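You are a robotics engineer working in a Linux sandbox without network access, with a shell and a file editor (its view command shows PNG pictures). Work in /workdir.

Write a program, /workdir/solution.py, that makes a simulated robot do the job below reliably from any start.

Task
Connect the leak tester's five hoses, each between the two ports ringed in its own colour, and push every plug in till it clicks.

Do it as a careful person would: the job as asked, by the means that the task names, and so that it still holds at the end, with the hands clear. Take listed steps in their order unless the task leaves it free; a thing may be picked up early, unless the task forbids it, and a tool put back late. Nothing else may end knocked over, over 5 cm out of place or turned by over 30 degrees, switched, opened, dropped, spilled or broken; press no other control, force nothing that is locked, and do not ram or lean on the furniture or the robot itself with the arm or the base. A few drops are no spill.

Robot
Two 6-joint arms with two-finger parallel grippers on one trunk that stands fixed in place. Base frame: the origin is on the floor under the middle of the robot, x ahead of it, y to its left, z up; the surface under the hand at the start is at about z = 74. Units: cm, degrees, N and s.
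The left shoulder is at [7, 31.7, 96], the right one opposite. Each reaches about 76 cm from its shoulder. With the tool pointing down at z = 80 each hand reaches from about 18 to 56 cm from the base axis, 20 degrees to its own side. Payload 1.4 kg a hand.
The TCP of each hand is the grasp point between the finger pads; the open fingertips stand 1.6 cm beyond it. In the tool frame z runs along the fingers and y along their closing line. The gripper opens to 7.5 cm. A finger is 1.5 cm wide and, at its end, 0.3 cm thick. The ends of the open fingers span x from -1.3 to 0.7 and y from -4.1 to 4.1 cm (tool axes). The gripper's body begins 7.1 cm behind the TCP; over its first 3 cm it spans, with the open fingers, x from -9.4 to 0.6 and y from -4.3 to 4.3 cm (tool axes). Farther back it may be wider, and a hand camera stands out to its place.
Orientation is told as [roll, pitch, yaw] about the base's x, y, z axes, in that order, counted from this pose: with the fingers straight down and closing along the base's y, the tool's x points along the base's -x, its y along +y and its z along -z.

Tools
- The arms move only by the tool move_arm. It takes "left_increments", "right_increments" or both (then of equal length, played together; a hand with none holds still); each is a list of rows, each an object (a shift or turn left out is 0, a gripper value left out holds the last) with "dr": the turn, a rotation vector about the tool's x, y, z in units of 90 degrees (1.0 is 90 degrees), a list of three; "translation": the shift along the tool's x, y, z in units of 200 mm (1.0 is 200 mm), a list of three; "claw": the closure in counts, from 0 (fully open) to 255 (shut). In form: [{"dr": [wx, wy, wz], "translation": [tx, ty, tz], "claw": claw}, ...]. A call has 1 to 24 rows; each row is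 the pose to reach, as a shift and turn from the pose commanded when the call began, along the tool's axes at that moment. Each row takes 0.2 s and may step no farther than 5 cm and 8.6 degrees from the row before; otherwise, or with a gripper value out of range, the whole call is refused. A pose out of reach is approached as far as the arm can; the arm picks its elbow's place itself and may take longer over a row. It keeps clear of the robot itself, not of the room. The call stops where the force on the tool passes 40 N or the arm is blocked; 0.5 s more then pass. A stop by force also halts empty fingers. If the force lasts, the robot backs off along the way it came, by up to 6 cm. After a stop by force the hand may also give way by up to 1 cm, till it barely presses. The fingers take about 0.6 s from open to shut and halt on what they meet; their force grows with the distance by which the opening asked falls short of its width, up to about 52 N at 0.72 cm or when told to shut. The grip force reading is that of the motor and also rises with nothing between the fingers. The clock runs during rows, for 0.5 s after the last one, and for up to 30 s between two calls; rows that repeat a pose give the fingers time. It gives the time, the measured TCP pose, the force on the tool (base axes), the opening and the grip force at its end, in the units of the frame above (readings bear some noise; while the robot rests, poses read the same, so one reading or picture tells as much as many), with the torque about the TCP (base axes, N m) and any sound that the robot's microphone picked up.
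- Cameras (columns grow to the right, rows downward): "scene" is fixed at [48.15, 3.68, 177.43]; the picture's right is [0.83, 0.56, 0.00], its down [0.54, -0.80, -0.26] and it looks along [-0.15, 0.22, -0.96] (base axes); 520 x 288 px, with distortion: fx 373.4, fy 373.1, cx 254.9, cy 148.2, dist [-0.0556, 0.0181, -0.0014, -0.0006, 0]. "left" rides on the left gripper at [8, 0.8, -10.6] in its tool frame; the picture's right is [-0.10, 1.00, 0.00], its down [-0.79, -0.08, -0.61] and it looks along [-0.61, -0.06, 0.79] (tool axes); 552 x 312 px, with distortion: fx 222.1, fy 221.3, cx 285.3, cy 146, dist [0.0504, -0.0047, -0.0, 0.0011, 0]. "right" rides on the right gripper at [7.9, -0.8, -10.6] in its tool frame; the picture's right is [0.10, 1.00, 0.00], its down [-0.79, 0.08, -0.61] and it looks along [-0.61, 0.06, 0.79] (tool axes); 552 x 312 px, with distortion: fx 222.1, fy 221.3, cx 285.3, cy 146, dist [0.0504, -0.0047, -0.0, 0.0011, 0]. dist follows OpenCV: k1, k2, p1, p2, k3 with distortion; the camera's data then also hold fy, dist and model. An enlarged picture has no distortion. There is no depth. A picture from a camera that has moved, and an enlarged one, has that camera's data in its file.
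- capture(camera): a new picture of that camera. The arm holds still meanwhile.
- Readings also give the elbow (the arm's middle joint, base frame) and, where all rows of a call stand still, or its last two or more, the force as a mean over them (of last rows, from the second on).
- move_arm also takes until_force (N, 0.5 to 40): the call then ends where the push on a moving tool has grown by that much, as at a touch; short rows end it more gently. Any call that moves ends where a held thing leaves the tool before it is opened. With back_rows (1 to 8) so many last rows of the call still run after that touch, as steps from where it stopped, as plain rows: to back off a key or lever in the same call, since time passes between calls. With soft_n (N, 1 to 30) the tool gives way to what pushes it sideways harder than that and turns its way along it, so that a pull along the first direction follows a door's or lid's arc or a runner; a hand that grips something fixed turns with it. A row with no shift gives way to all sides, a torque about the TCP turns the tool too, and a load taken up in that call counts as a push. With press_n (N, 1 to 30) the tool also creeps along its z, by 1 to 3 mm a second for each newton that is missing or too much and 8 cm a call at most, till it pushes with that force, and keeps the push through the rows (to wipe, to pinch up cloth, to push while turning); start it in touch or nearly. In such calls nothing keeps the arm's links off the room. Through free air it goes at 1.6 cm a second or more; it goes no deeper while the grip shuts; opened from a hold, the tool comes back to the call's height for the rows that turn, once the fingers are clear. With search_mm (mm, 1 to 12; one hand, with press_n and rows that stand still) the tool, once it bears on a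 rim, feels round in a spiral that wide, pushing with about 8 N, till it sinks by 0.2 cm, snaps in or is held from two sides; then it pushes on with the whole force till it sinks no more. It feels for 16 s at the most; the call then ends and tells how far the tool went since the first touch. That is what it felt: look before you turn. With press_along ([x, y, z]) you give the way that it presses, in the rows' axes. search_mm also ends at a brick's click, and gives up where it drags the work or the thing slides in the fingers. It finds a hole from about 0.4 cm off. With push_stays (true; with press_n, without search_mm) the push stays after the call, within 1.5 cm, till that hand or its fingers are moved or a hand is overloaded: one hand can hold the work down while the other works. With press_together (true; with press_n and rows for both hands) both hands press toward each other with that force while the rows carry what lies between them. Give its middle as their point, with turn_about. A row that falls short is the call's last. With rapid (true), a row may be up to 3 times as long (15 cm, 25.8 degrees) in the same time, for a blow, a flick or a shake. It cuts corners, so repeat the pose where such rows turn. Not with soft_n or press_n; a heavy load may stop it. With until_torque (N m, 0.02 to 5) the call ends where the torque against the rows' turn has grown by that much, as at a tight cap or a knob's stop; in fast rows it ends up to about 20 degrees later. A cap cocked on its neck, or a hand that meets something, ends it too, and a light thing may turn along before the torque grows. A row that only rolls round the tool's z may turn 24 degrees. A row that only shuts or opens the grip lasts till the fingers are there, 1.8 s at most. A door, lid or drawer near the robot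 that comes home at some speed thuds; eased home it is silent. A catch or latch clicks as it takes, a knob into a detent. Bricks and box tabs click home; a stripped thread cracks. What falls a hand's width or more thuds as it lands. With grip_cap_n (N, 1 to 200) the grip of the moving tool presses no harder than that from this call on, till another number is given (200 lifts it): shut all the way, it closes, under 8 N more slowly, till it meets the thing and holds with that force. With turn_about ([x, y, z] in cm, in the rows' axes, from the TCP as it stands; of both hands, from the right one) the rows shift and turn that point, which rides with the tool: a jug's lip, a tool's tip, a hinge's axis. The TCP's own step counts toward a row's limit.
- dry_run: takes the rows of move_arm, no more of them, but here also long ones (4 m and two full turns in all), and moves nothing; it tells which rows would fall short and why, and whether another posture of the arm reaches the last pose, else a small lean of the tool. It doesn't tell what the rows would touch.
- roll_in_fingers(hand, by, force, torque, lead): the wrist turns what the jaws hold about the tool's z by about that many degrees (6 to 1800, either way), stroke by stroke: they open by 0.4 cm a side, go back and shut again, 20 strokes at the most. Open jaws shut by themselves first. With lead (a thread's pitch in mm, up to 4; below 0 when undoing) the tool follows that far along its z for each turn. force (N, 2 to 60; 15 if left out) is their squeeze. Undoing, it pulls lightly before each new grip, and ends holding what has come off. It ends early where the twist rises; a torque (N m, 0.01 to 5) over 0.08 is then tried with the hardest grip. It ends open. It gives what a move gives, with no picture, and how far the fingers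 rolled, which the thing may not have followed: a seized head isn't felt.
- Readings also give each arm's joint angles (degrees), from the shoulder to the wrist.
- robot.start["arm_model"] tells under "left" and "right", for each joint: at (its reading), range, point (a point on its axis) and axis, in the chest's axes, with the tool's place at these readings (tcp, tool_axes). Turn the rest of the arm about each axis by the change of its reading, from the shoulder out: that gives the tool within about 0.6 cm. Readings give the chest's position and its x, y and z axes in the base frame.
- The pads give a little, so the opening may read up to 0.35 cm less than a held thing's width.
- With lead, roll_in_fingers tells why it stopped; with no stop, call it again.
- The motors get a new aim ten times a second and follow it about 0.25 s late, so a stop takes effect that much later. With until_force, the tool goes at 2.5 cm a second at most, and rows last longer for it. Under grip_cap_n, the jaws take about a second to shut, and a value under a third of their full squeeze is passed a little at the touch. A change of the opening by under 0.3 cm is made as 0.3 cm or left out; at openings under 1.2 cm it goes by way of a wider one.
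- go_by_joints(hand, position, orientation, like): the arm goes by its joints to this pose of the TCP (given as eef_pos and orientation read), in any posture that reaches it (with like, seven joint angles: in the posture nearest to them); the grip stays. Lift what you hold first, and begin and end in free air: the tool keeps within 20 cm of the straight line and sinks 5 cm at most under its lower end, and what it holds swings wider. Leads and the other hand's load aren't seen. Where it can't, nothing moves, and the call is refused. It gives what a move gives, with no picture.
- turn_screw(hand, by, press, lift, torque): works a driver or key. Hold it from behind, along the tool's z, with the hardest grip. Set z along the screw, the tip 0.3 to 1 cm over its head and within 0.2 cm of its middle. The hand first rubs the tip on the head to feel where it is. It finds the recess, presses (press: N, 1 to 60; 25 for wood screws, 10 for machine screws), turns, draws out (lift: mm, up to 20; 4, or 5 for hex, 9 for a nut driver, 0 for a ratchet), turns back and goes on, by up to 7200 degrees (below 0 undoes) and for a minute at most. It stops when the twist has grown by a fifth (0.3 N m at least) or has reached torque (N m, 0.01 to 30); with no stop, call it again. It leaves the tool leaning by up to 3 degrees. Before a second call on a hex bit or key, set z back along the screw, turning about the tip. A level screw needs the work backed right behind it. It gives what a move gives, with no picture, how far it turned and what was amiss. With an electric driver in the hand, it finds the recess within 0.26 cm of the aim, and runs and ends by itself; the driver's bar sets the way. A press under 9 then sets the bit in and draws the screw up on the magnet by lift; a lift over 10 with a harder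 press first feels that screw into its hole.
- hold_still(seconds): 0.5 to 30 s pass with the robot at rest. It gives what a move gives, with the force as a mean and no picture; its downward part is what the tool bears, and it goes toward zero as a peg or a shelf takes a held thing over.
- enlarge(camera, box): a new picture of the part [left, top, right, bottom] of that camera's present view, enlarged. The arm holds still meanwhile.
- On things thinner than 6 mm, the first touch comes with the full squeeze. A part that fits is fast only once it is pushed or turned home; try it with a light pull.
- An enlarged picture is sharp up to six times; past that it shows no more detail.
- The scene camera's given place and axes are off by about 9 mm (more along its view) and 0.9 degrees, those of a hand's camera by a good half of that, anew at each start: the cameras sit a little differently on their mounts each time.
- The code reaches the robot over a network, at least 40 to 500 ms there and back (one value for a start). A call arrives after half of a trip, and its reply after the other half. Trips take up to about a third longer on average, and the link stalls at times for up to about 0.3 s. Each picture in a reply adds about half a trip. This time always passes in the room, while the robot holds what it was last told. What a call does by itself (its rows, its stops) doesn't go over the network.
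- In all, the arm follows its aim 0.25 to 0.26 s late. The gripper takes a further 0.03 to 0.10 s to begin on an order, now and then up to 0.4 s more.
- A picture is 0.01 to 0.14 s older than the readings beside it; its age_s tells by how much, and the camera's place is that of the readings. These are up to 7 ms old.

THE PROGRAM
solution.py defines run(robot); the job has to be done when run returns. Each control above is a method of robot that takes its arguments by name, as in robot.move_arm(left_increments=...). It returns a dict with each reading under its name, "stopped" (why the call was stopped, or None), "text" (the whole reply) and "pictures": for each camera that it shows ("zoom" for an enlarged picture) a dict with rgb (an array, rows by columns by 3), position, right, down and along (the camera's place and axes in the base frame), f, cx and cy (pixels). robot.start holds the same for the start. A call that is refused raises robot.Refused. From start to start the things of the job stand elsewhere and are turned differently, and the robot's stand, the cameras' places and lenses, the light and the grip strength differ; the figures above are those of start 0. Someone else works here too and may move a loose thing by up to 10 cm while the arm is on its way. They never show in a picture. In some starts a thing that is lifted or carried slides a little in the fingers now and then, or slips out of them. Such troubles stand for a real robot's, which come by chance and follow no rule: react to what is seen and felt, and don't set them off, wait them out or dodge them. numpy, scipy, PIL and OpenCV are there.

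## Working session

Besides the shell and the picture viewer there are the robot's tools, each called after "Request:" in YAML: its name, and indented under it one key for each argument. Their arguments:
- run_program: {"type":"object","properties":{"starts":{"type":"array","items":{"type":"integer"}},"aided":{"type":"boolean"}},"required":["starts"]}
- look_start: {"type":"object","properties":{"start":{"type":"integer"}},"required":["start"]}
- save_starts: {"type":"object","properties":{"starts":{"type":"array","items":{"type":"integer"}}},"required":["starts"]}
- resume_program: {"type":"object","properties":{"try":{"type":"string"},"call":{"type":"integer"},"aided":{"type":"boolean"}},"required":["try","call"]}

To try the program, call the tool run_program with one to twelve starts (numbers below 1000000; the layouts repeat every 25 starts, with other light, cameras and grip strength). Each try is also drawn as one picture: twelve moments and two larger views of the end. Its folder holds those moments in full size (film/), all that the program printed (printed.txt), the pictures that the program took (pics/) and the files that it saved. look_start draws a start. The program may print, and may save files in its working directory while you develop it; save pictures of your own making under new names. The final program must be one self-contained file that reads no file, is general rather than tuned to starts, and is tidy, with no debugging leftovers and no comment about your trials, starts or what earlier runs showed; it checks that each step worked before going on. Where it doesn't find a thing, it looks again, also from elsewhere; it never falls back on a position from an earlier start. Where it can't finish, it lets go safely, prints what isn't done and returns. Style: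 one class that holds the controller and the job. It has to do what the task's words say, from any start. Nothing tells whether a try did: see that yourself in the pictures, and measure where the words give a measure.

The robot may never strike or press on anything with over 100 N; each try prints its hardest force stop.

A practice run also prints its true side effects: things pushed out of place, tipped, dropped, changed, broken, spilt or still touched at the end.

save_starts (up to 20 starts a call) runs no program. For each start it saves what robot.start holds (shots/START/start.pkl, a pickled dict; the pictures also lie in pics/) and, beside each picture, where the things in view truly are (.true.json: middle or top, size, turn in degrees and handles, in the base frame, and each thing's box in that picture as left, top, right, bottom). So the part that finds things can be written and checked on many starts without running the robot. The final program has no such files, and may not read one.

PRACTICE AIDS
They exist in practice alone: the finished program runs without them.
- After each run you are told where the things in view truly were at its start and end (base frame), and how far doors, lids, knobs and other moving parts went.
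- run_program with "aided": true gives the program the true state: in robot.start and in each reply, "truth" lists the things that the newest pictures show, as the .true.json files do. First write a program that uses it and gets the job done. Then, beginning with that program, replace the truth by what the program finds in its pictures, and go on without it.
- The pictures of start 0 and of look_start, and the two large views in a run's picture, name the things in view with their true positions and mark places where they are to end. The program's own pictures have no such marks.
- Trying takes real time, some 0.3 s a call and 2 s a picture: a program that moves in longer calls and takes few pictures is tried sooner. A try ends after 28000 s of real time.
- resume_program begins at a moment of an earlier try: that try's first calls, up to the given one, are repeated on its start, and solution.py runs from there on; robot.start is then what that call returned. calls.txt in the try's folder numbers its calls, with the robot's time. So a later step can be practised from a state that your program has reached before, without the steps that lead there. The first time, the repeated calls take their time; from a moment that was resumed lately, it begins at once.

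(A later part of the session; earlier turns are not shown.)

Request:
run_program:
  starts: [0,4,5,6,7,12,15,17,18,19,21,23]
  aided: true

```text
start 0: the program ran to its end; ended at 1433 s after 893 calls; force stops 0; side effects: none; picture: runs/032_start0/film.png
truly, at the start (base frame, cm): blue hose middle [53.2, 45.0, 74.5]; blue plug middle [54.7, 61.2, 74.7], turned -11.0 degrees; blue plug middle [53.2, 28.7, 74.7], turned -177.0 degrees; red hose middle [38.8, 46.3, 74.4]; red plug middle [35.3, 62.2, 74.7], turned 34.0 degrees; red plug middle [42.2, 30.4, 74.7], turned -169.0 degrees; white hose middle [54.0, 53.3, 74.4]; white plug middle [50.6, 69.3, 74.7], turned -170.0 degrees; white plug middle [58.1, 37.5, 74.7], turned 13.0 degrees; green hose middle [39.0, 8.9, 74.4]; green plug middle [45.1, 24.1, 74.7], turned -21.0 degrees; green plug middle [33.0, -6.2, 74.7], turned -18.0 degrees; yellow hose middle [60.9, 25.2, 74.4]; yellow plug middle [65.1, 41.0, 74.7], turned -15.0 degrees; yellow plug middle [56.7, 9.4, 74.7], turned 165.0 degrees; worn segment middle [24.8, -12.2, 75.4], turned -55.0 degrees
truly, at the end (base frame, cm): blue hose middle [23.2, 22.1, 85.2]; blue plug middle [23.4, 27.6, 79.7], turned -112.0 degrees; blue plug middle [30.5, 20.2, 80.8], turned 145.0 degrees; red hose middle [45.9, 45.3, 76.6]; red plug middle [49.7, 34.2, 74.7], turned 138.0 degrees; red plug middle [46.6, 46.0, 75.0], turned 156.0 degrees; white hose middle [28.6, 27.5, 88.0]; white plug middle [23.0, 20.6, 79.7], turned 19.0 degrees; white plug middle [31.2, 34.2, 80.8], turned -174.0 degrees; green hose middle [39.4, 7.8, 74.4]; green plug middle [45.9, 22.8, 74.7], turned -9.0 degrees; green plug middle [32.5, -6.9, 74.7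], turned 155.0 degrees; yellow hose middle [29.4, 34.7, 87.8]; yellow plug middle [24.2, 41.6, 79.7], turned -102.0 degrees; yellow plug middle [30.9, 27.2, 80.8], turned 176.0 degrees; segment middle [30.8, -24.2, 86.7], turned -90.0 degrees
Setback: the white plug did not click
Setback: the white plug did not click
Setback: the white plug did not click
Setback: the white plug has moved
Setback: the white plug has moved
Setback: the red plug did not click
Setback: the arm stopped: stopped in row 8 (left hand): the held thing left the tool; the commanded pose is now the measured one
Setback: the arm stopped: stopped in row 5 (left hand): the held thing left the tool; the commanded pose is now the measured one
Setback: the arm stopped: stopped in row 4 (left hand): the held thing left the tool; the commanded pose is now the measured one
Setback: the arm stopped: stopped in row 6 (left hand): the held thing left the tool; the commanded pose is now the measured one
Not done: the red plug at the block, the green plug at the block, the red plug at the manifold, the green plug at the manifold

start 4: the program ran to its end; ended at 860 s after 614 calls; force stops 0; side effects: none; picture: runs/032_start4/film.png
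truly, at the start (base frame, cm): blue hose middle [47.4, 54.6, 74.4]; blue plug middle [45.6, 70.8, 74.7], turned 7.0 degrees; blue plug middle [49.2, 38.4, 74.7], turned -174.0 degrees; red hose middle [64.7, 41.0, 74.4]; red plug middle [64.7, 57.2, 74.7], turned -6.0 degrees; red plug middle [68.9, 25.6, 74.7], turned -153.0 degrees; white hose middle [62.3, 52.0, 74.6]; white plug middle [60.0, 68.1, 74.7], turned -173.0 degrees; white plug middle [65.6, 36.0, 74.7], turned 0.0 degrees; green hose middle [61.4, 22.3, 74.4]; green plug middle [60.7, 38.6, 74.7], turned -178.0 degrees; green plug middle [62.5, 6.0, 74.7], turned 3.0 degrees; yellow hose middle [58.0, 13.1, 74.4]; yellow plug middle [57.3, 29.4, 74.7], turned 3.0 degrees; yellow plug middle [58.6, -3.2, 74.7], turned -178.0 degrees; hand nut middle [35.8, -24.2, 90.9], turned -90.0 degrees
truly, at the end (base frame, cm): blue hose middle [24.7, 22.2, 85.2]; blue plug middle [24.1, 27.7, 79.7], turned -90.0 degrees; blue plug middle [31.8, 20.8, 80.7], turned 180.0 degrees; red hose middle [24.5, 42.9, 86.3]; red plug middle [23.7, 48.6, 79.7], turned -112.0 degrees; red plug middle [31.4, 41.8, 80.7], turned 178.0 degrees; white hose middle [28.6, 27.5, 87.2]; white plug middle [24.3, 20.6, 79.7], turned 136.0 degrees; white plug middle [31.5, 34.8, 80.7], turned -170.0 degrees; green hose middle [29.2, 42.1, 85.5]; green plug middle [31.2, 48.8, 80.7], turned -11.0 degrees; green plug middle [24.0, 34.6, 79.7], turned -21.0 degrees; yellow hose middle [29.0, 34.8, 88.0]; yellow plug middle [31.6, 27.8, 80.7], turned -9.0 degrees; yellow plug middle [23.8, 41.6, 79.7], turned 65.0 degrees; leak tester middle [33.0, 33.0, 76.8], turned -89.0 degrees
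Setback: the arm stopped: stopped in row 2 (left hand): the held thing left the tool; the commanded pose is now the measured one
Setback: the blue plug was missed
Setback: the yellow plug has moved
Setback: the yellow plug has moved
Setback: the yellow plug has moved
All ten plugs have clicked home.

start 5: the program ran to its end; ended at 1442 s after 952 calls; force stops 0; side effects: none; picture: runs/032_start5/film.png
truly, at the start (base frame, cm): blue hose middle [45.0, 48.8, 74.4]; blue plug middle [45.0, 65.1, 74.7], turned 0.0 degrees; blue plug middle [45.0, 32.5, 74.7], turned 180.0 degrees; red hose middle [55.6, 43.1, 74.4]; red plug middle [54.6, 59.3, 74.7], turned -2.0 degrees; red plug middle [58.9, 27.2, 74.7], turned -172.0 degrees; white hose middle [54.0, 39.8, 74.7]; white plug middle [58.6, 55.5, 74.7], turned -19.0 degrees; white plug middle [49.3, 24.2, 74.7], turned 165.0 degrees; green hose middle [45.5, 7.0, 74.4]; green plug middle [45.3, 23.3, 74.7], turned 1.0 degrees; green plug middle [45.7, -9.3, 74.7], turned 177.0 degrees; yellow hose middle [57.3, 17.3, 74.4]; yellow plug middle [61.8, 33.0, 74.7], turned 166.0 degrees; yellow plug middle [52.9, 1.6, 74.7], turned -16.0 degrees; leak tester middle [28.2, 36.2, 76.8], turned -85.0 degrees
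truly, at the end (base frame, cm): blue hose middle [37.6, 28.0, 83.1]; blue plug middle [42.8, 27.4, 74.9], turned -47.0 degrees; blue plug middle [28.6, 24.5, 80.7], turned 169.0 degrees; red hose middle [25.9, 49.5, 88.7]; red plug middle [20.9, 52.5, 79.7], turned -110.0 degrees; red plug middle [28.4, 45.5, 80.7], turned 173.0 degrees; white hose middle [21.6, 31.8, 85.1]; white plug middle [21.0, 24.4, 79.7], turned -160.0 degrees; white plug middle [28.5, 38.5, 80.7], turned 96.0 degrees; green hose middle [47.7, 3.2, 74.4]; green plug middle [48.3, 19.4, 74.7], turned -177.0 degrees; green plug middle [45.4, -12.9, 74.7], turned -11.0 degrees; yellow hose middle [57.2, 17.3, 74.4]; yellow plug middle [61.7, 33.0, 74.7], turned -15.0 degrees; yellow plug middle [52.7, 1.7, 74.7], turned 163.0 degrees; hand nut middle [30.8, -29.2, 90.9], turned -90.0 degrees
Setback: the blue plug did not click
Setback: the blue plug has moved
Setback: the blue plug is out of reach
Setback: the blue plug is out of reach
Setback: the blue plug is out of reach
Setback: the blue plug is out of reach
Setback: the blue plug is out of reach
Setback: the blue plug is out of reach
Setback: the blue plug is out of reach
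Not done: the yellow plug at the block, the green plug at the block, the yellow plug at the manifold, the green plug at the manifold, the blue plug at the manifold

start 6: the program ran to its end; ended at 825 s after 563 calls; force stops 0; side effects: none; picture: runs/032_start6/film.png
truly, at the start (base frame, cm): blue hose middle [48.8, 54.0, 74.4]; blue plug middle [47.6, 70.2, 74.7], turned 4.0 degrees; blue plug middle [49.9, 37.7, 74.7], turned -177.0 degrees; red hose middle [61.2, 43.5, 74.7]; red plug middle [52.7, 57.4, 74.7], turned 25.0 degrees; red plug middle [71.5, 30.9, 74.7], turned -134.0 degrees; white hose middle [45.3, 47.6, 74.4]; white plug middle [44.3, 63.9, 74.7], turned 4.0 degrees; white plug middle [46.2, 31.3, 74.7], turned 179.0 degrees; green hose middle [45.4, 7.0, 74.4]; green plug middle [46.2, 23.3, 74.7], turned -2.0 degrees; green plug middle [44.6, -9.3, 74.7], turned 173.0 degrees; yellow hose middle [64.7, 28.8, 74.4]; yellow plug middle [67.4, 44.8, 74.7], turned 165.0 degrees; yellow plug middle [64.8, 12.6, 74.7], turned 5.0 degrees; leak tester middle [31.0, 39.4, 76.8], turned -91.0 degrees
truly, at the end (base frame, cm): blue hose middle [21.9, 29.2, 84.6]; blue plug middle [21.9, 34.4, 79.7], turned -122.0 degrees; blue plug middle [29.2, 27.3, 80.7], turned 177.0 degrees; red hose middle [29.4, 53.4, 86.2]; red plug middle [29.7, 48.2, 80.7], turned -124.0 degrees; red plug middle [22.3, 55.4, 79.7], turned 114.0 degrees; white hose middle [26.3, 34.4, 88.3]; white plug middle [21.8, 27.5, 79.7], turned 139.0 degrees; white plug middle [29.5, 41.2, 80.7], turned -173.0 degrees; green hose middle [28.1, 48.7, 86.3]; green plug middle [29.9, 55.3, 80.7], turned 9.0 degrees; green plug middle [22.1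, 41.4, 79.7], turned -47.0 degrees; yellow hose middle [27.0, 41.4, 88.1]; yellow plug middle [22.2, 48.4, 79.7], turned -72.0 degrees; yellow plug middle [29.4, 34.2, 80.7], turned -104.0 degrees; leak tester middle [31.0, 39.4, 76.8], turned -91.0 degrees
All ten plugs have clicked home.

start 7: the program ran to its end; ended at 1004 s after 689 calls; force stops 0; side effects: none; picture: runs/032_start7/film.png
truly, at the start (base frame, cm): blue hose middle [58.9, 42.7, 74.4]; blue plug middle [58.8, 59.0, 74.7], turned 1.0 degrees; blue plug middle [58.9, 26.4, 74.7], turned 179.0 degrees; red hose middle [52.3, 51.0, 74.4]; red plug middle [51.3, 67.3, 74.7], turned 4.0 degrees; red plug middle [53.1, 34.7, 74.7], turned -177.0 degrees; white hose middle [64.5, 43.9, 74.4]; white plug middle [63.0, 60.1, 74.7], turned 6.0 degrees; white plug middle [65.9, 27.6, 74.7], turned -179.0 degrees; green hose middle [50.3, 7.0, 74.4]; green plug middle [49.4, 23.3, 74.7], turned 3.0 degrees; green plug middle [51.1, -9.3, 74.7], turned 179.0 degrees; yellow hose middle [56.4, 10.1, 74.4]; yellow plug middle [53.5, 26.2, 74.7], turned 10.0 degrees; yellow plug middle [59.2, -5.9, 74.7], turned -170.0 degrees; worn segment middle [29.8, -17.2, 75.4], turned -55.0 degrees
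truly, at the end (base frame, cm): blue hose middle [29.9, 27.3, 88.0]; blue plug middle [25.6, 29.5, 79.7], turned -112.0 degrees; blue plug middle [33.4, 22.9, 80.7], turned 174.0 degrees; red hose middle [25.9, 45.0, 87.2]; red plug middle [24.6, 50.5, 79.7], turned -111.0 degrees; red plug middle [32.4, 43.8, 80.7], turned -166.0 degrees; white hose middle [60.9, 43.5, 74.4]; white plug middle [75.9, 39.2, 74.7], turned 57.0 degrees; white plug middle [47.2, 38.6, 75.4], turned -14.0 degrees; green hose middle [26.4, 44.2, 87.2]; green plug middle [32.1, 50.9, 80.7], turned -15.0 degrees; green plug middle [25.3, 36.6, 79.7], turned -62.0 degrees; yellow hose middle [30.9, 37.0, 87.7]; yellow plug middle [25.0, 43.5, 79.7], turned -46.0 degrees; yellow plug middle [33.1, 29.9, 80.7], turned 104.0 degrees; hand nut middle [35.8, -29.2, 90.9], turned -90.0 degrees
Setback: the arm stopped: stopped in row 10 (left hand): the held thing left the tool; the commanded pose is now the measured one
Setback: the yellow plug was missed
Setback: the arm stopped: stopped in row 9 (left hand): the held thing left the tool; the commanded pose is now the measured one
Setback: the white plug was lost from sight
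Setback: the white plug was lost from sight
Setback: the white plug was lost from sight
Setback: the white plug was lost from sight
Setback: the white plug was lost from sight
Setback: the white plug was lost from sight
Setback: the white plug was lost from sight
Not done: the white plug at the block, the white plug at the manifold

start 12: the program ran to its end; ended at 864 s after 547 calls; force stops 0; side effects: none; picture: runs/032_start12/film.png
truly, at the start (base frame, cm): blue hose middle [50.0, 53.8, 74.4]; blue plug middle [50.0, 70.1, 74.7], turned 0.0 degrees; blue plug middle [50.0, 37.5, 74.7], turned 180.0 degrees; red hose middle [53.4, 52.6, 74.4]; red plug middle [53.4, 68.9, 74.7], turned 0.0 degrees; red plug middle [53.4, 36.3, 74.7], turned 180.0 degrees; white hose middle [62.1, 49.2, 74.4]; white plug middle [59.8, 65.4, 74.7], turned 9.0 degrees; white plug middle [64.5, 33.1, 74.7], turned -176.0 degrees; green hose middle [50.4, 14.5, 74.6]; green plug middle [49.7, 30.8, 74.7], turned 1.0 degrees; green plug middle [51.0, -1.8, 74.7], turned -175.0 degrees; yellow hose middle [48.5, 3.4, 74.4]; yellow plug middle [57.3, 17.0, 74.7], turned 141.0 degrees; yellow plug middle [42.2, -11.6, 74.7], turned -18.0 degrees; leak tester middle [34.7, 35.2, 76.8], turned -93.0 degrees
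truly, at the end (base frame, cm): blue hose middle [29.4, 27.3, 88.9]; blue plug middle [25.4, 30.5, 79.7], turned -47.0 degrees; blue plug middle [32.5, 23.1, 80.7], turned -173.0 degrees; red hose middle [31.7, 48.7, 86.8]; red plug middle [26.5, 51.5, 79.7], turned -116.0 degrees; red plug middle [33.7, 44.1, 80.7], turned -173.0 degrees; white hose middle [27.9, 30.8, 85.5]; white plug middle [25.0, 23.6, 79.7], turned 177.0 degrees; white plug middle [33.3, 37.1, 80.7], turned 176.0 degrees; green hose middle [31.5, 44.0, 86.3]; green plug middle [34.1, 51.1, 80.7], turned 52.0 degrees; green plug middle [25.8, 37.5, 79.7], turned -115.0 degrees; yellow hose middle [29.1, 38.4, 87.9]; yellow plug middle [32.9, 30.1, 80.7], turned 32.0 degrees; yellow plug middle [26.2, 44.5, 79.7], turned 20.0 degrees; hand nut middle [35.8, -24.2, 90.9], turned -90.0 degrees
Setback: the white plug was missed
All ten plugs have clicked home.

start 15: the program ran to its end; ended at 814 s after 557 calls; force stops 0; side effects: none; picture: runs/032_start15/film.png
truly, at the start (base frame, cm): blue hose middle [60.1, 41.1, 74.4]; blue plug middle [55.3, 56.7, 74.7], turned -153.0 degrees; blue plug middle [64.9, 25.5, 74.7], turned 17.0 degrees; red hose middle [56.5, 50.1, 74.4]; red plug middle [56.3, 66.4, 74.7], turned 1.0 degrees; red plug middle [56.6, 33.8, 74.7], turned 180.0 degrees; white hose middle [68.0, 45.8, 74.4]; white plug middle [65.3, 61.9, 74.7], turned 10.0 degrees; white plug middle [70.6, 29.7, 74.7], turned -175.0 degrees; green hose middle [60.3, 9.6, 74.4]; green plug middle [54.4, 24.8, 74.7], turned 26.0 degrees; green plug middle [66.5, -5.5, 74.7], turned -165.0 degrees; yellow hose middle [55.4, 0.6, 74.4]; yellow plug middle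 [60.1, 16.3, 74.7], turned 165.0 degrees; yellow plug middle [51.4, -15.2, 74.7], turned -14.0 degrees; hand nut middle [40.8, -29.2, 90.9], turned -90.0 degrees
truly, at the end (base frame, cm): blue hose middle [32.8, 24.6, 88.8]; blue plug middle [35.0, 20.6, 80.7], turned -15.0 degrees; blue plug middle [28.1, 28.2, 79.7], turned 63.0 degrees; red hose middle [35.7, 45.6, 87.1]; red plug middle [29.7, 49.2, 79.7], turned -95.0 degrees; red plug middle [36.6, 41.6, 80.7], turned 170.0 degrees; white hose middle [32.7, 28.0, 88.2]; white plug middle [36.1, 34.6, 80.7], turned -39.0 degrees; white plug middle [27.5, 21.3, 79.7], turned -23.0 degrees; green hose middle [30.8, 43.3, 86.4]; green plug middle [37.2, 48.6, 80.7], turned -57.0 degrees; green plug middle [28.6, 35.2, 79.7], turned -71.0 degrees; yellow hose middle [32.7, 34.8, 88.3]; yellow plug middle [35.5, 27.7, 80.8], turned 4.0 degrees; yellow plug middle [29.2, 42.1, 79.7], turned 62.0 degrees; hand nut middle [40.8, -29.2, 90.9], turned -90.0 degrees
Setback: the arm stopped: stopped in row 4 (left hand): the held thing left the tool; the commanded pose is now the measured one
All ten plugs have clicked home.

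start 17: the program ran to its end; ended at 1706 s after 1450 calls; force stops 0; side effects: none; picture: runs/032_start17/film.png
truly, at the start (base frame, cm): blue hose middle [45.0, 58.8, 74.4]; blue plug middle [45.0, 75.1, 74.7], turned 0.0 degrees; blue plug middle [45.0, 42.5, 74.7], turned 180.0 degrees; red hose middle [58.2, 45.9, 75.1]; red plug middle [50.5, 60.2, 74.7], turned -155.0 degrees; red plug middle [67.5, 32.6, 74.8], turned 5.0 degrees; white hose middle [57.3, 49.5, 74.4]; white plug middle [61.1, 65.3, 74.7], turned -10.0 degrees; white plug middle [51.6, 34.3, 74.7], turned 156.0 degrees; green hose middle [56.3, 25.8, 74.4]; green plug middle [60.9, 41.5, 74.7], turned 164.0 degrees; green plug middle [52.3, 10.0, 74.7], turned -15.0 degrees; yellow hose middle [50.0, 17.9, 74.4]; yellow plug middle [49.8, 34.2, 74.7], turned 1.0 degrees; yellow plug middle [50.1, 1.6, 74.7], turned -180.0 degrees; hand nut middle [30.8, -19.2, 90.9], turned -90.0 degrees
truly, at the end (base frame, cm): blue hose middle [56.2, 29.3, 74.6]; blue plug middle [60.8, 42.1, 74.7], turned -171.0 degrees; blue plug middle [43.1, 27.4, 74.8], turned -121.0 degrees; red hose middle [20.0, 49.3, 85.0]; red plug middle [27.6, 47.6, 80.7], turned 103.0 degrees; red plug middle [20.1, 54.6, 79.7], turned -43.0 degrees; white hose middle [55.8, 50.2, 74.4]; white plug middle [61.2, 65.6, 74.7], turned -21.0 degrees; white plug middle [52.0, 34.4, 74.7], turned 169.0 degrees; green hose middle [35.0, 49.9, 84.1]; green plug middle [27.6, 54.6, 80.7], turned -17.0 degrees; green plug middle [42.3, 51.6, 75.3], turned -32.0 degrees; yellow hose middle [21.6, 39.9, 87.7]; yellow plug middle [20.1, 47.5, 79.9], turned 23.0 degrees; yellow plug middle [27.6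, 33.6, 80.9], turned 58.0 degrees; leak tester middle [29.1, 38.8, 76.8], turned -90.0 degrees
Setback: the arm stopped: stopped in row 5 (left hand): the held thing left the tool; the commanded pose is now the measured one
Setback: the arm stopped: stopped in row 12 (left hand): the held thing left the tool; the commanded pose is now the measured one
Setback: the blue plug did not click
Setback: the blue plug is out of reach
Setback: the arm stopped: stopped in row 7 (left hand): the held thing left the tool; the commanded pose is now the measured one
Setback: the arm stopped: stopped in row 5 (left hand): the held thing left the tool; the commanded pose is now the measured one
Setback: the green plug did not click
Setback: the green plug did not click
Not done: the blue plug at the block, the white plug at the block, the green plug at the manifold, the blue plug at the manifold, the white plug at the manifold

start 18: the program ran to its end; ended at 1232 s after 726 calls; force stops 0; side effects: none; picture: runs/032_start18/film.png
truly, at the start (base frame, cm): blue hose middle [60.0, -6.2, 74.4]; blue plug middle [60.0, 10.1, 74.7], turned 0.0 degrees; blue plug middle [60.0, -22.5, 74.7], turned 180.0 degrees; red hose middle [63.4, -7.4, 74.4]; red plug middle [63.4, 8.9, 74.7], turned 0.0 degrees; red plug middle [63.4, -23.7, 74.7], turned 180.0 degrees; white hose middle [68.9, -11.6, 74.4]; white plug middle [69.3, 4.7, 74.7], turned -1.0 degrees; white plug middle [68.4, -27.9, 74.7], turned 174.0 degrees; green hose middle [56.4, -45.9, 74.4]; green plug middle [61.2, -30.3, 74.7], turned -17.0 degrees; green plug middle [51.6, -61.5, 74.7], turned 159.0 degrees; yellow hose middle [71.2, -39.2, 74.4]; yellow plug middle [74.8, -23.3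, 74.7], turned -13.0 degrees; yellow plug middle [67.6, -55.1, 74.7], turned 167.0 degrees; leak tester middle [43.7, -28.6, 76.8], turned -93.0 degrees
truly, at the end (base frame, cm): blue hose middle [34.4, -38.9, 85.5]; blue plug middle [34.4, -33.4, 79.7], turned -138.0 degrees; blue plug middle [41.6, -40.7, 80.7], turned -170.0 degrees; red hose middle [40.7, -15.6, 88.8]; red plug middle [35.5, -12.4, 79.7], turned -135.0 degrees; red plug middle [42.6, -19.7, 80.7], turned -169.0 degrees; white hose middle [37.2, -33.4, 87.4]; white plug middle [34.1, -40.4, 79.7], turned 155.0 degrees; white plug middle [42.3, -26.7, 80.7], turned -177.0 degrees; green hose middle [40.0, -20.6, 86.5]; green plug middle [42.9, -12.7, 80.7], turned -14.0 degrees; green plug middle [34.7, -26.4, 79.7], turned -70.0 degrees; yellow hose middle [40.3, -26.3, 87.7]; yellow plug middle [35.0, -19.4, 79.7], turned -70.0 degrees; yellow plug middle [41.9, -33.7, 80.7], turned 122.0 degrees; plunger middle [50.8, 47.3, 80.7], turned -90.0 degrees
Setback: the blue plug was missed
Setback: the white plug was missed
Setback: the white plug was missed
Setback: the yellow plug was missed
Setback: the yellow plug was missed
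Setback: the arm stopped: stopped in row 7 (right hand): the held thing left the tool; the commanded pose is now the measured one
All ten plugs have clicked home.

start 19: the program ran to its end; ended at 873 s after 568 calls; force stops 0; side effects: none; picture: runs/032_start19/film.png
truly, at the start (base frame, cm): blue hose middle [56.9, 40.6, 74.5]; blue plug middle [54.4, 56.3, 74.7], turned 6.0 degrees; blue plug middle [54.7, 24.6, 74.7], turned 166.0 degrees; red hose middle [47.8, 49.9, 74.4]; red plug middle [47.9, 66.2, 74.7], turned 0.0 degrees; red plug middle [47.6, 33.6, 74.7], turned 179.0 degrees; white hose middle [58.4, 49.3, 74.5]; white plug middle [56.3, 64.9, 74.7], turned 176.0 degrees; white plug middle [66.7, 35.9, 74.7], turned 42.0 degrees; green hose middle [42.1, 15.2, 74.4]; green plug middle [42.8, 31.5, 74.7], turned -2.0 degrees; green plug middle [41.5, -1.1, 74.7], turned 174.0 degrees; yellow hose middle [60.7, 20.4, 74.4]; yellow plug middle [62.4, 36.6, 74.7], turned -6.0 degrees; yellow plug middle [59.0, 4.2, 74.7], turned 174.0 degrees; leak tester middle [27.3, 33.5, 76.8], turned -93.0 degrees
truly, at the end (base frame, cm): blue hose middle [22.8, 21.9, 84.8]; blue plug middle [22.2, 27.5, 79.7], turned -69.0 degrees; blue plug middle [29.9, 20.7, 80.7], turned -167.0 degrees; red hose middle [23.1, 43.6, 82.5]; red plug middle [21.5, 48.5, 79.7], turned -67.0 degrees; red plug middle [29.2, 41.7, 80.7], turned -180.0 degrees; white hose middle [26.5, 27.6, 88.3]; white plug middle [29.4, 34.7, 80.8], turned -33.0 degrees; white plug middle [22.4, 20.5, 79.7], turned -52.0 degrees; green hose middle [22.7, 42.4, 85.0]; green plug middle [29.0, 48.7, 80.7], turned -12.0 degrees; green plug middle [22.0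, 34.5, 79.7], turned 1.0 degrees; yellow hose middle [27.0, 34.9, 88.0]; yellow plug middle [29.7, 27.7, 80.7], turned -3.0 degrees; yellow plug middle [21.7, 41.5, 79.7], turned 82.0 degrees; hand nut middle [30.8, -29.2, 90.9], turned -90.0 degrees
All ten plugs have clicked home.

start 21: the program ran to its end; ended at 1487 s after 945 calls; force stops 0; side effects: none; picture: runs/032_start21/film.png
truly, at the start (base frame, cm): blue hose middle [50.4, 52.1, 74.4]; blue plug middle [41.7, 65.9, 74.7], turned -146.0 degrees; blue plug middle [59.7, 38.7, 74.7], turned 38.0 degrees; red hose middle [48.7, 52.7, 74.5]; red plug middle [48.9, 69.0, 74.7], turned -179.0 degrees; red plug middle [48.7, 36.4, 74.7], turned 0.0 degrees; white hose middle [52.1, 53.9, 74.6]; white plug middle [51.7, 70.2, 74.7], turned 1.0 degrees; white plug middle [51.8, 37.6, 74.7], turned -174.0 degrees; green hose middle [50.6, 12.5, 74.4]; green plug middle [46.1, 28.1, 74.7], turned -164.0 degrees; green plug middle [55.3, -3.2, 74.7], turned 16.0 degrees; yellow hose middle [54.8, 15.0, 74.5]; yellow plug middle [60.3, 30.4, 74.7], turned -20.0 degrees; yellow plug middle [48.2, 0.1, 74.7], turned 156.0 degrees; leak tester middle [28.3, 36.6, 76.8], turned -94.0 degrees
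truly, at the end (base frame, cm): blue hose middle [36.3, 24.0, 86.6]; blue plug middle [42.4, 24.7, 76.3], turned -180.0 degrees; blue plug middle [28.3, 24.1, 80.7], turned 171.0 degrees; red hose middle [26.2, 49.3, 88.6]; red plug middle [20.8, 52.2, 79.7], turned -112.0 degrees; red plug middle [28.3, 45.1, 80.7], turned -145.0 degrees; white hose middle [21.7, 31.7, 84.8]; white plug middle [20.7, 24.2, 79.7], turned 131.0 degrees; white plug middle [28.3, 38.2, 80.7], turned -110.0 degrees; green hose middle [26.1, 44.8, 86.5]; green plug middle [28.3, 52.2, 80.7], turned -13.0 degrees; green plug middle [20.8, 38.1, 79.8], turned -110.0 degrees; yellow hose middle [52.4, 21.5, 74.4]; yellow plug middle [61.2, 34.9, 74.7], turned -44.0 degrees; yellow plug middle [47.9, 6.1, 74.7], turned 172.0 degrees; segment middle [30.8, -24.2, 86.7], turned -90.0 degrees
Setback: the green plug did not click
Setback: the white plug has moved
Setback: the blue plug did not click
Not done: the yellow plug at the block, the yellow plug at the manifold, the blue plug at the manifold

start 23: the program ran to its end; ended at 850 s after 592 calls; force stops 0; side effects: none; picture: runs/032_start23/film.png
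truly, at the start (base frame, cm): blue hose middle [45.8, 54.6, 74.4]; blue plug middle [42.6, 70.6, 74.7], turned 12.0 degrees; blue plug middle [49.0, 38.6, 74.7], turned -169.0 degrees; red hose middle [61.3, 39.8, 74.4]; red plug middle [62.6, 56.0, 74.7], turned -5.0 degrees; red plug middle [59.8, 23.5, 74.7], turned 175.0 degrees; white hose middle [57.3, 55.5, 74.4]; white plug middle [56.4, 71.8, 74.7], turned 4.0 degrees; white plug middle [58.2, 39.2, 74.7], turned 179.0 degrees; green hose middle [47.7, 6.6, 74.4]; green plug middle [49.9, 22.7, 74.7], turned -7.0 degrees; green plug middle [45.5, -9.6, 74.7], turned 168.0 degrees; yellow hose middle [63.3, 21.2, 74.4]; yellow plug middle [62.4, 37.5, 74.7], turned 3.0 degrees; yellow plug middle [64.2, 4.9, 74.7], turned -177.0 degrees; leak tester middle [32.7, 35.7, 76.8], turned -85.0 degrees
truly, at the end (base frame, cm): blue hose middle [25.5, 23.7, 86.3]; blue plug middle [24.2, 29.6, 79.8], turned -111.0 degrees; blue plug middle [32.3, 23.4, 80.7], turned -162.0 degrees; red hose middle [27.5, 47.8, 88.9]; red plug middle [22.3, 50.6, 79.7], turned -107.0 degrees; red plug middle [30.4, 44.3, 80.7], turned -160.0 degrees; white hose middle [29.4, 30.4, 86.8]; white plug middle [24.9, 22.6, 79.8], turned 98.0 degrees; white plug middle [31.0, 37.3, 80.7], turned 174.0 degrees; green hose middle [28.5, 44.5, 86.9]; green plug middle [29.7, 51.3, 80.7], turned -6.0 degrees; green plug middle [23.6, 36.6, 79.7], turned -40.0 degrees; yellow hose middle [28.7, 37.0, 87.9]; yellow plug middle [31.7, 30.3, 80.7], turned 4.0 degrees; yellow plug middle [22.9, 43.5, 79.7], turned 59.0 degrees; hand nut middle [35.8, -24.2, 90.9], turned -90.0 degrees
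All ten plugs have clicked home.
```

```bash
cd /workdir; for s in 0 5 21; do python3 dev/s.py "032_start$s" | sed 's/ !\([0-9]*\):short/ s/g' | cut -c1-600; done
```

```text
#### 032_start0 R[25,-5 h-78 d0] fetch->29,-3 rg-0.4 follow(1.3,-0.7,3.1) follow(1.5,-0.0,-3.8) follow(1.6,-0.6,4.0)
95(0) B[31,-7 h-88 d0] φ66 C C φ14 φ14 OK21
134(1) B[30,-15 h-2 d39] F F φ12 φ13~ x g0.4 x g0.6 φ9 x g-0.3 OK21
196(2) W[36,1 h-77 d0] φ65~ C C φ-16? φ19 OK21
234(3) W[31,6 h21 d30] F F φ-4? φ14? φ7? φ7? F F φ4? φ21? F F φ5? φ3? φ27? F F0.5 F0.4 F φ10? φ12? T292:white did not click
299(3) W[29,-1 h49 d41] hov0.9(0.5,0.1) F F φ4? φ4? φ6? φ5? F F φ4? φ23? F F0.5 F φ6? φ42? φ3? F F0.6 F0.5 F φ20? φ21? T358:white did not click
365(3) W[29,-2 h50 d54] hov1.1(-0.1,0.1) F F φ5? φ46? φ3? φ17? F F φ8? φ9? F F φ6? φ5? φ17? F F0.5 F φ13? φ29? T428:white did not click
435(3) anew white (1, 2) unplug 8 [ 0.06 -0.03 0.28] {'snap'} !443:heard: pop unplug 14 [1.49 0.31 2.15] {'snap', 'pop'} φ10 OK21
461(3) W[21,5 h-98 d46] fetch->26,3 hov0.9(0.9,-1.2) c7 T468:white has moved
473(3) W[25,-4 h74 d16] hov0.8(-0.1,1.2) T480:white has moved
485(3) W[24,-4 h63 d36] F F φ2? φ-1? φ-0? φ3? F F φ4? φ10? F0.4 F F0.5 F0.5 F φ8~ φ32? x OK21
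554(4) Y[30,-26 h-94 d2] φ66 C C φ13 φ13 !597:the tool changed by as much as was asked OK21 hooked [-0.3, -0.6, -1.7]
601(5) Y[31,-1 h23 d34] F F φ2~ φ7~ x g0.7 X33(-0.5,-0.3,-1.2) g0.5 φ-11 F F φ3 φ9? OK21
667(6) R[18,26 h108 d-1] c3 φ55? C1.2 C1.1 C1.0 C1.0 C0.9 C0.9 C0.9 C0.8 φ-18? φ39? noring φ49? noring φ-13? noring !715:the tool changed by as much as was asked hooked [0.5, 1.6, -1.9] F F φ-12? φ41? noring !728:the tool changed by as much as was asked hooked [0.0, -0.1, -0.8] F F φ-9? φ61~ noring !741:the tool changed by as much as was asked hooked [-0.8, 0.2, -1.1] C1.0 C0.9 C0.9 C0.8 C0.9 C0.8 C0.8 C0.8 φ-14? φ-14? noring !761:the tool changed by as much as was asked hooked [0.6, -0.2, -2.2] F F φ-4? φ20? noring T772:red did not click !775:the tool changed by as much as was asked hooked [0
783(6) follow(1.1,-0.2,-3.5) R[32,9 h-63 d0] φ81 !802:the held thing left the tool T802:arm stopped: stopped in row 8 (left hand): he
807(6) follow(0.3,-0.1,-1.2) R[28,3 h-106 d0] c3 φ88~ C !828:the held thing left the tool T828:arm stopped: stopped in row 5 (left hand): he
833(6) R[28,2 h-121 d0] c4 φ79~ C !859:the held thing left the tool T859:arm stopped: stopped in row 4 (left hand): he
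864(6) R[27,2 h-128 d0] c4 φ86~ C !888:the held thing left the tool T888:arm stopped: stopped in row 6 (left hand): he END 6 1433.1
#### 032_start5 G[25,-17 h91 d0] fetch->27,-21 rg-0.3 follow(2.0,1.2,-4.8)
63(0) W[28,-14 h-105 d0] φ65 C C φ14 φ13 OK21
108(1) W[29,1 h11 d45] F F0.5 F φ1 φ5~ x OK21
159(2) R[35,-11 h-65 d0] φ66 C C φ16 φ16 OK21
205(3) R[31,7 h3 d44] c4 F F φ3 φ4 x g-0.4 x OK21
257(4) B[24,-6 h-90 d0] c3 φ72 C C φ14 φ13 OK21
304(5) B[26,-19 h-58 d64] c4 F F φ12 φ12 s x g0.4 s x s x x back(-0.4,-0.4,-0.1) s x x g-0.6 φ12 s x g0.4 x g-0.5 φ12 s s x g0.4 x x back(-0.3,-0.4,0.0) x x back(-0.4,-0.3,-0.1) x back(-0.5,-0.4,0.1) x φ12 s s x g-0.3 s x s s x g0.6 φ10 s x g-0.5 s s s X33(0.1,0.1,-0.8) s x x s s x g0.6 φ11 s x x g-0.6 φ12 s x g-0.3 s x x s s x g0.6 T609:blue did not click
615(5) B[22,-11 h-90 d90] hov0.7(1.2,0.9) c9 T624:blue has moved
629(5) B[23,-10 h-145 d44] T632:blue is out of reach
637(5) anew blue (1, 0) unplug 8 [ 0.06 -0.02 0.38] set() !646:heard: pop unplug 14 [ 1.52 -0.34 2.13] {'pop'} φ11 x g-0.3 x OK21
681(5) B[22,-11 h-106 d12] T687:blue is out of reach
692(5) anew blue (1, 0) unplug 8 [ 0.02 -0.04 0.32] {'snap'} !701:heard: pop unplug 14 [ 1.44 -0.37 2.14] {'snap', 'pop'} φ10 OK21
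719(5) B[22,-11 h-105 d5] T725:blue is out of reach
730(5) anew blue (1, 0) unplug 8 [ 0.03 -0.04 0.4 ] {'snap'} !739:heard: pop unplug 14 [ 1.46 -0.32 2.06] {'snap', 'pop'} φ10 OK21
759(5) B[22,-12 h-106 d5] T765:blue is out of reach
770(5) anew blue (1, 0) unplug 8 [ 0.05 -0.03 0.27] {'snap'} !779:heard: pop unplug 14 [ 1.45 -0.34 2.16] {'snap', 'pop'} φ10 x g-0.3 OK21
807(5) B[22,-12 h-105 d3] T813:blue is out of reach
818(5) anew blue (1, 0) unplug 8 [ 0. -0.08 0.37] {'snap'} !827:heard: pop unplug 14 [ 1.52 -0.39 2.08] {'snap', 'pop'} φ9 x g-0.3 OK21
857(5) B[22,-12 h-103 d0] T863:blue is out of reach
868(5) anew blue (1, 0) unplug 8 [ 0. -0.04 0.31] {'snap'} !877:heard: pop unplug 14 [ 1.55 -0.37 2.1 ] {'snap', 'pop'} φ10 x g-0.4 x OK21
915(5) B[23,-12 h159 d29] T919:blue is out of reach
924(5) anew blue (1, 0) unplug 8 [ 0.06 -0. 0.3 ] {'snap'} !933:heard: pop unplug 14 [ 1.32 -0.3 1.95] {'snap', 'pop'} φ10 OK21 END 5 1441.8
#### 032_start21 follow(1.3,-0.8,3.6)
47(0) G[26,-11 h105 d0] φ64 C C φ26 φ26 OK21
94(1) G[30,15 h6 d39] c4 F F φ10 φ10 s x g0.4 x g-0.6 φ11 s s x g0.5 x g-0.6 φ10 s x g0.6 x x x g-0.7 φ11 s x s x g0.7 φ9 s x g-0.4 s x g0.6 φ9 x g-0.5 x s x g0.7 φ9 s x g-0.4 s x g0.7 T307:green did not click
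313(1) G[30,12 h51 d36] F F φ6 φ6 s OK21
356(2) R[28,-2 h-90 d0] φ64 C C φ20 φ20 OK21
402(3) R[30,10 h-17 d41] c3 F F φ4 φ4 OK21
440(4) W[32,-1 h-83 d0] φ65 C C φ25 φ25 OK21
486(5) W[23,-4 h-72 d-31] fetch->26,-9 hov0.1(-1.2,0.1) T494:white has moved
499(5) W[27,12 h10 d47] hov1.5(0.6,0.5) c3 F0.5 F F0.4 F φ10 φ9 s x s s s X33(-0.0,-0.1,-1.1) g0.7 φ8 x g-0.3 x x OK21
611(6) B[39,0 h-58 d0] hov1.5(-0.6,0.3) φ64 C C φ18 φ18 OK21
658(7) B[28,-15 h47 d68] hov1.1(-0.0,0.3) c6 F0.5 F F φ16 φ16 s s x s s x g0.6 φ14 s x g-0.5 s x s x s s x g0.6 φ14 s s x g-0.5 s x s s x g0.6 φ14 s x g-0.5 s x s x s s x g0.6 φ13 s x g-0.6 s x s x s s x g0.5 φ14 s x g-0.4 s x s x s s x g0.6 φ14 s s x g-0.5 s x s s x g0.7 T939:blue did not click END 7 1486.6
```

```bash
cd /workdir; for s in 17 7; do python3 dev/s.py "032_start$s" | sed 's/ !\([0-9]*\):short/ s/g' | cut -c1-500; done; grep -h " hand " runs/032_start*/log.txt | grep -v stopped | sed 's/.*\] *\(left\|right\) hand/hand/; s/[0-9.]\+/N/g' | cut -c1-260 | sort | uniq -c | sort -rn | head
```

```text
#### 032_start17 follow(2.6,1.6,-6.5)
45(0) B[25,2 h-90 d0] !61:the held thing left the tool T61:arm stopped: stopped in row 5 (left hand): he
66(0) Y[30,-6 h88 d3] at(0.2,0.1,-0.5) φ72 C !93:the held thing left the tool T93:arm stopped: stopped in row 12 (left hand): h
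98(0) R[29,19 h125 d0] c4 φ75 C C φ16 φ16 OK21
143(1) R[30,8 h10 d46] c4 F0.7 F0.5 F F φ9 φ9 OK21
184(2) Y[40,4 h90 d3] φ66 C C φ17 φ17 OK21
227(3) Y[30,-13 h-31 d30] F F φ0 φ4 X33(-0.1,-0.1,-1.4) g0.9 φ-1 x g-0.7 φ1 OK21
296(4) B[26,1 h-84 d0] φ64 C C φ25 φ25 s OK21
342(5) B[28,-9 h-30 d36] F F φ6 φ7 s s x g0.4 x x x back(-0.3,-0.2,0.1) x back(-0.4,-0.3,0.1) x x g-0.6 φ7 s x s x s x s s x g0.6 φ6 s s x g0.4 x x back(0.4,0.9,0.2) x g-0.6 φ6 s x g0.3 x g-0.5 φ7 s s x g0.5 s x x g-0.6 φ7 s s x g0.6 s x s x g-0.7 φ7 s s x g0.4 s x g-0.5 T618:blue did not click
624(5) B[22,-14 h-83 d7] T628:blue is out of reach
633(5) anew blue (1, 0) unplug 8 [0.06 0.06 0.35] set() !642:heard: pop unplug 14 [ 1.46 -0.22 1.99] {'pop'} φ47 C !655:the held thing left the tool T655:arm stopped: stopped in row 7 (left hand): he
660(4) G[38,1 h67 d0] fetch->28,3 c10 rg0.2 !685:heard: thud T685:arm stopped: stopped in row 5 (left hand): he
690(4) G[26,6 h102 d0] φ66 C C φ15 φ15 OK21
737(5) G[28,14 h0 d73] c7 F F φ9 φ9 s s x g0.3 s x x g-0.5 φ7 s x s s s X33(0.3,-0.1,-0.9) g0.6 back(1.0,0.2,-0.1) φ7 s x g-0.7 s x s x s x s x s x s s x g0.6 φ8 s x g-0.6 s x s x s s x g0.6 back(1.1,0.7,0.0) φ7 s x g-0.6 s x s x s x s x s x g0.6 back(0.8,0.5,-0.0) φ7 s x g-0.6 s x s x s x s s x g0.7 back(0.8,0.5,-0.0) φ7 s x g-0.6 s x s x s x s x s x g0.7 T1101:green did not click !1103:the tool changed by as much as was asked hooked [1.2, 0.7, -1.3]
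1110(5) G[24,12 h60 d16] F F φ14 φ15 noring s s x s x s x s x s x s x s x φ14 noring s s x s x s s x g0.7 back(1.3,0.5,0.1) φ11 s x g-0.7 s x s x s x s x s x x back(2.0,1.1,-0.0) φ-2~ x g-0.7 φ14 s s x s s x g0.4 φ13 s x g-0.4 s x s x s x g0.6 back(1.1,0.5,-0.1) φ11 s x s x x back(0.2,0.5,0.0) x back(0.3,0.6,0.2) x back(0.4,0.7,0.2) x back(0.5,0.8,0.2) x g-0.8 T1441:green did not click !1443:the tool changed by as much as was asked hooked [1.3, 0.7, -1.5] END 5 1706.2
#### 032_start7
32(0) R[28,-3 h-85 d0] φ65 C C φ28 φ29 OK21
77(1) R[30,8 h-6 d46] c5 F F0.8 F0.5 F φ18 φ17 OK21
123(2) B[33,-12 h-76 d0] φ63 C C φ19 φ20 OK21
170(3) B[32,-10 h17 d35] F F φ8 φ9 OK21
211(4) Y[28,-12 h99 d0] back(1.1,-0.3,-0.7) at(-0.1,-0.1,0.5) φ63 C !240:the held thing left the tool T240:arm stopped: stopped in row 10 (left hand): h
245(4) Y[45,-7 h57 d0] fetch->28,-0 c12 T263:yellow was missed
268(4) G[24,-15 h93 d0] φ61 C C φ20 φ19 OK21
313(5) G[32,9 h-7 d25] F F φ7 φ8~ OK21
358(6) W[49,-11 h-85 d0] fetch->28,-12 c7 rg-0.1 φ63 C !394:the held thing left the tool T394:arm stopped: stopped in row 9 (left hand): he
399(6) Y[48,-9 h27 d-1] hov1.4(-0.6,-0.1) c8 laid out [28.9 13.82 -1.09]
426(6) Y[29,15 h99 d1] φ64 C C φ25 φ27 X27(-0.7,0.1,-0.8) x !489:the tool changed by as much as was asked OK21 hooked [1.6, -0.2, -2.3]
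494(7) Y[31,-13 h-29 d35] F F0.5 F φ6 φ6 OK21
539(8) T555:white was lost from sight
560(8) T576:white was lost from sight
581(8) T597:white was lost from sight
603(8) T619:white was lost from sight
624(8) T640:white was lost from sight
647(8) T663:white was lost from sight
668(8) T684:white was lost from sight END 8 1004.5
     97 hand out of reach, approached as far as the arm can: row N (row N: the arm would meet the robot's body; short by N cm and N degrees) left joints allow a turn about the tool's z of: [N, -N]
     65 hand out of reach, approached as far as the arm can: row N (row N: the arm would meet the robot's body; short by N cm and N degrees) left joints allow a turn about the tool's z of: [N, N]
      3 hand out of reach, approached as far as the arm can: row N (row N: the arm would meet the robot's body; short by N cm and N degrees) left joints allow a turn about the tool's z of: [N, -N] heard: snap
```

```bash
cd /workdir; for s in 4 6 12 15 18 19 23; do python3 dev/s.py "032_start$s" | sed 's/ !\([0-9]*\):short/ s/g; s/the tool changed by as much as was asked//g; s/arm stopped: stopped in//g' | cut -c1-200; done
```

```text
#### 032_start4
32(0) Y[33,-6 h84 d11] !52:the held thing left the tool T52: row 2 (left hand): he
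57(0) G[37,3 h91 d0] φ69 C C φ24 φ25 OK21
107(1) G[31,13 h-23 d36] F0.7 F0.4 F F φ13 φ13 OK27
153(2) B[26,4 h-84 d0] c3 φ72 C C φ15 φ15 OK21
199(3) B[28,-14 h-60 d73] hov1.3(0.8,-0.9) c4 T224:blue was missed
229(3) B[31,-12 h-19 d42] hov1.2(0.9,-0.3) F F0.5 F φ11 φ11 OK21
273(4) W[42,2 h-55 d4] φ64~ C C-0.7 φ-3~ φ-2~ OK21
319(5) W[31,-3 h-24 d38] hov1.1(0.9,-0.3) F F φ5 φ24? OK27
364(6) Y[35,-6 h90 d-1] hov1.5(-1.2,0.1) T373:yellow has moved
378(6) R[45,-10 h-67 d0] c3 φ66 C C φ7 φ7 x OK21
433(7) R[30,4 h-27 d43] hov0.8(-1.1,-0.6) F F0.8 F0.6 F φ15 φ15 OK21
478(8) Y[35,-6 h89 d-1] hov1.5(-1.2,-0.1) T487:yellow has moved
492(8) Y[34,-6 h88 d0] φ63 C C φ15 φ16 OK21
543(9) Y[30,-4 h28 d42] hov1.1(1.2,-0.0) T551:yellow has moved
556(9) Y[30,-4 h28 d42] at(0.3,0.2,0.6) F F0.4 F φ13 φ13 OK21
603(10) seats [] END 10 859.5
#### 032_start6
30(0) G[25,-18 h85 d0] φ65 C C φ25 φ26 OK21
75(1) G[32,14 h-3 d34] c5 F F φ5~ φ7? OK21
116(2) B[28,-3 h-87 d0] φ65 C C φ13 φ14 OK21
159(3) B[31,-8 h25 d33] F F φ7 φ7~ OK21
201(4) R[27,14 h131 d0] c3 φ66 C C φ19 φ-13~ F0.5 F F φ26 φ-1? x OK21
270(5) R[26,17 h70 d32] F F φ0~ φ0? x g0.8 φ-2 x OK21
333(6) W[25,-9 h-87 d0] φ73? C C φ17~ φ17 OK21
376(7) W[28,-2 h-52 d42] F F φ10? φ26? φ33? φ18? F F0.4 F0.4 F φ10~ φ24? x s OK27
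446(8) Y[44,-27 h-86 d0] c4 φ63 C C φ27 φ27 !494: OK21 hooked [0.1, 0.3, -1.3]
499(9) Y[22,4 h-42 d41] c6 F0.6 F F φ-1~ φ-2? OK27
556(10) seats [] END 10 825.0
#### 032_start12
32(0) G[24,-6 h91 d0] φ64 C C φ11 φ11 x g-0.3 OK21
87(1) G[30,9 h-16 d35] c4 F F φ10 φ9 OK21
128(2) R[28,1 h-90 d0] φ66 C C φ17 φ2 x x OK21
191(3) R[30,9 h-1 d45] c5 F F0.5 F0.5 F φ15 φ13 OK21
235(4) Y[30,-17 h66 d0] at(-0.2,-0.3,0.5) φ63 C C φ7 φ7 OK21
281(5) Y[31,-4 h17 d23] F F φ5 φ1 OK27
330(6) W[34,-2 h-85 d0] c3 φ70~ C C φ20 φ19 x g-0.3 !381: OK21 hooked [0.5, 0.0, -1.7]
386(7) W[21,2 h86 d1] hov0.7(-0.8,-0.0) T396:white was missed
401(7) W[31,1 h-20 d42] c4 F F φ8 φ9~ OK27
447(8) B[24,2 h-90 d0] c3 φ69 C C φ13 φ13 OK21
493(9) B[27,-13 h-72 d68] hov0.8(0.1,-0.6) c4 F F0.4 F φ13 φ12 OK21
538(10) seats [] END 10 863.9
#### 032_start15
32(0) R[28,1 h-90 d0] φ68 C C φ19 φ19 OK21
83(1) R[29,4 h-24 d42] c5 F F φ5 φ5 OK21
127(2) Y[33,-17 h68 d1] !143:the held thing left the tool T143: row 4 (left hand): he
148(2) G[27,-9 h109 d0] c4 φ71 C C φ30 φ30 x OK21
201(3) G[28,9 h35 d52] hov0.8(-0.3,0.8) c6 F F F φ13 φ13 OK21
244(4) B[26,21 h95 d0] φ64 C C φ13 φ12 OK21
292(5) B[32,-17 h-7 d35] c5 F F φ8 φ8 OK21
334(6) Y[27,-13 h86 d-1] φ64 C C φ20 φ20 !378: OK21 hooked [-0.8, -0.9, 0.0]
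383(7) Y[32,-7 h-2 d33] c4 at(0.5,0.0,0.4) F F F φ17 φ17 x OK21
434(8) W[35,30 h98 d0] fetch->26,12 c6 rg-0.6 φ65 C C φ11 φ7 x !502: OK21 hooked [-0.3, -0.2, -0.8]
507(9) W[32,-3 h-4 d35] c5 F F φ1~ φ1? OK21
546(10) seats [] END 10 814.2
#### 032_start18
34(0) G[27,-3 h72 d0] c5 φ69~ C C φ37~ C C φ25 φ26~ X27(-1.0,-0.4,-1.1) OK21
101(1) G[30,12 h-4 d43] c7 F F0.5 F F φ8 φ7~ x g0.4 OK21
151(2) B[25,5 h-91 d0] c6 φ75~ C C φ37~ φ35 OK21
195(3) B[30,-9 h19 d34] hov1.5(0.8,-0.0) c6 T210:blue was missed
215(3) B[33,-9 h9 d26] c8 F1.1 F0.7 F F φ13 φ12~ OK21
262(4) R[29,4 h-87 d0] fetch->26,-6 c3 rg-0.5 φ64 C C φ36~ φ34~ OK21
317(5) R[30,10 h0 d42] c7 F1.0 F0.5 F F φ16 φ17 x g0.4 OK21
370(6) W[33,0 h-79 d0] fetch->26,-3 c4 rg-0.5 φ70? C C φ27 φ26~ OK21
429(7) W[28,1 h-34 d78] hov0.7(0.6,0.6) c9 T440:white was missed
445(7) W[20,-4 h51 d78] hov0.7(0.6,-0.8) c12 T455:white was missed
460(7) W[30,3 h-31 d38] c7 F0.9 F0.4 F F φ19~ φ0? OK21
506(8) Y[36,4 h77 d-1] fetch->26,6 c6 T529:yellow was missed
534(8) Y[34,-27 h-90 d0] fetch->26,-24 c6 T552:yellow was missed
557(8) Y[37,4 h74 d0] fetch->26,6 c6 rg0.1 φ62 C !596:the held thing left the tool T596: row 7 (right hand): h
601(8) Y[38,3 h90 d-1] fetch->26,6 c7 rg-0.3 φ62 C C φ34 φ32 OK21
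660(9) Y[29,-16 h-74 d15] c4 F F0.6 F0.5 F φ11 φ10~ x g0.4 !709: OK21 hooked [0.6, 0.7, 0.3] !712: hooked [0.1, -0.2, 0.1]
717(10) seats [] END 10 1231.8
#### 032_start19 G[25,-3 h87 d0] fetch->29,6 rg0.0 follow(2.8,-1.7,7.1) follow(0.8,0.3,-2.0)
81(0) R[27,-1 h-89 d0] φ65 C C φ3 φ3 x g-0.5 OK21
135(1) R[29,9 h-22 d62] c5 F F φ-1 φ1 OK21
176(2) G[26,5 h87 d0] φ66 C C φ12 φ12 !219: OK21 hooked [-0.2, 0.7, 0.3]
224(3) G[28,12 h-27 d70] c5 F0.5 F F φ9 φ9 OK21
265(4) B[33,-11 h-104 d0] φ69 C C φ26 φ26 OK21
312(5) B[30,-14 h-41 d34] F F φ7 φ9 OK21
356(6) W[29,7 h115 d0] φ65 C C φ14 φ14 OK21
403(7) W[28,-1 h32 d73] c7 F F φ12 φ13 OK21
445(8) Y[41,1 h80 d2] φ66 C C φ15 φ15 !488: OK21 hooked [0.6, -0.1, -1.8]
493(9) Y[32,-10 h-4 d35] F F φ6 φ7 s s X33(0.0,0.1,-1.0) g0.8 φ4 x g-0.3 OK33
557(10) seats [] END 10 872.6
#### 032_start23
32(0) B[26,-0 h-75 d0] c3 φ70 C C φ14 φ15 OK21
76(1) B[29,-13 h22 d55] c5 F F φ17 φ18 x x x OK21
138(2) G[25,-17 h83 d0] φ67 C C φ-17? φ14 OK21
185(3) G[30,11 h25 d56] hov1.1(-0.5,0.6) c6 F F φ11 φ9 OK21
224(4) R[30,-15 h-109 d0] hov1.5(0.8,-0.0) φ64 C C φ16~ φ18 OK21
271(5) R[30,12 h21 d39] c4 F F F φ12 φ11 OK21
312(6) W[34,-1 h-65 d0] hov1.5(-0.6,0.1) φ64~ C C φ17 φ16 OK21
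358(7) W[26,3 h82 d71] hov1.1(-0.1,0.1) c5 F F φ1? φ-18? φ-16? φ-14~ F F φ10? φ-6? F F φ11~ φ-16~ F F0.5 F φ8? φ-10? F F φ11 φ10~ OK21
465(8) Y[39,-4 h92 d0] at(-0.2,-0.3,0.5) φ62 C C φ-7~ F F φ46 C C φ23 φ3? OK21
532(9) Y[30,-9 h19 d42] F F0.5 F φ12 φ12 !573: OK21 hooked [0.6, 1.1, 0.1] !576: hooked [-1.2, -1.3, 0.8]
581(10) seats [] END 10 850.4
```

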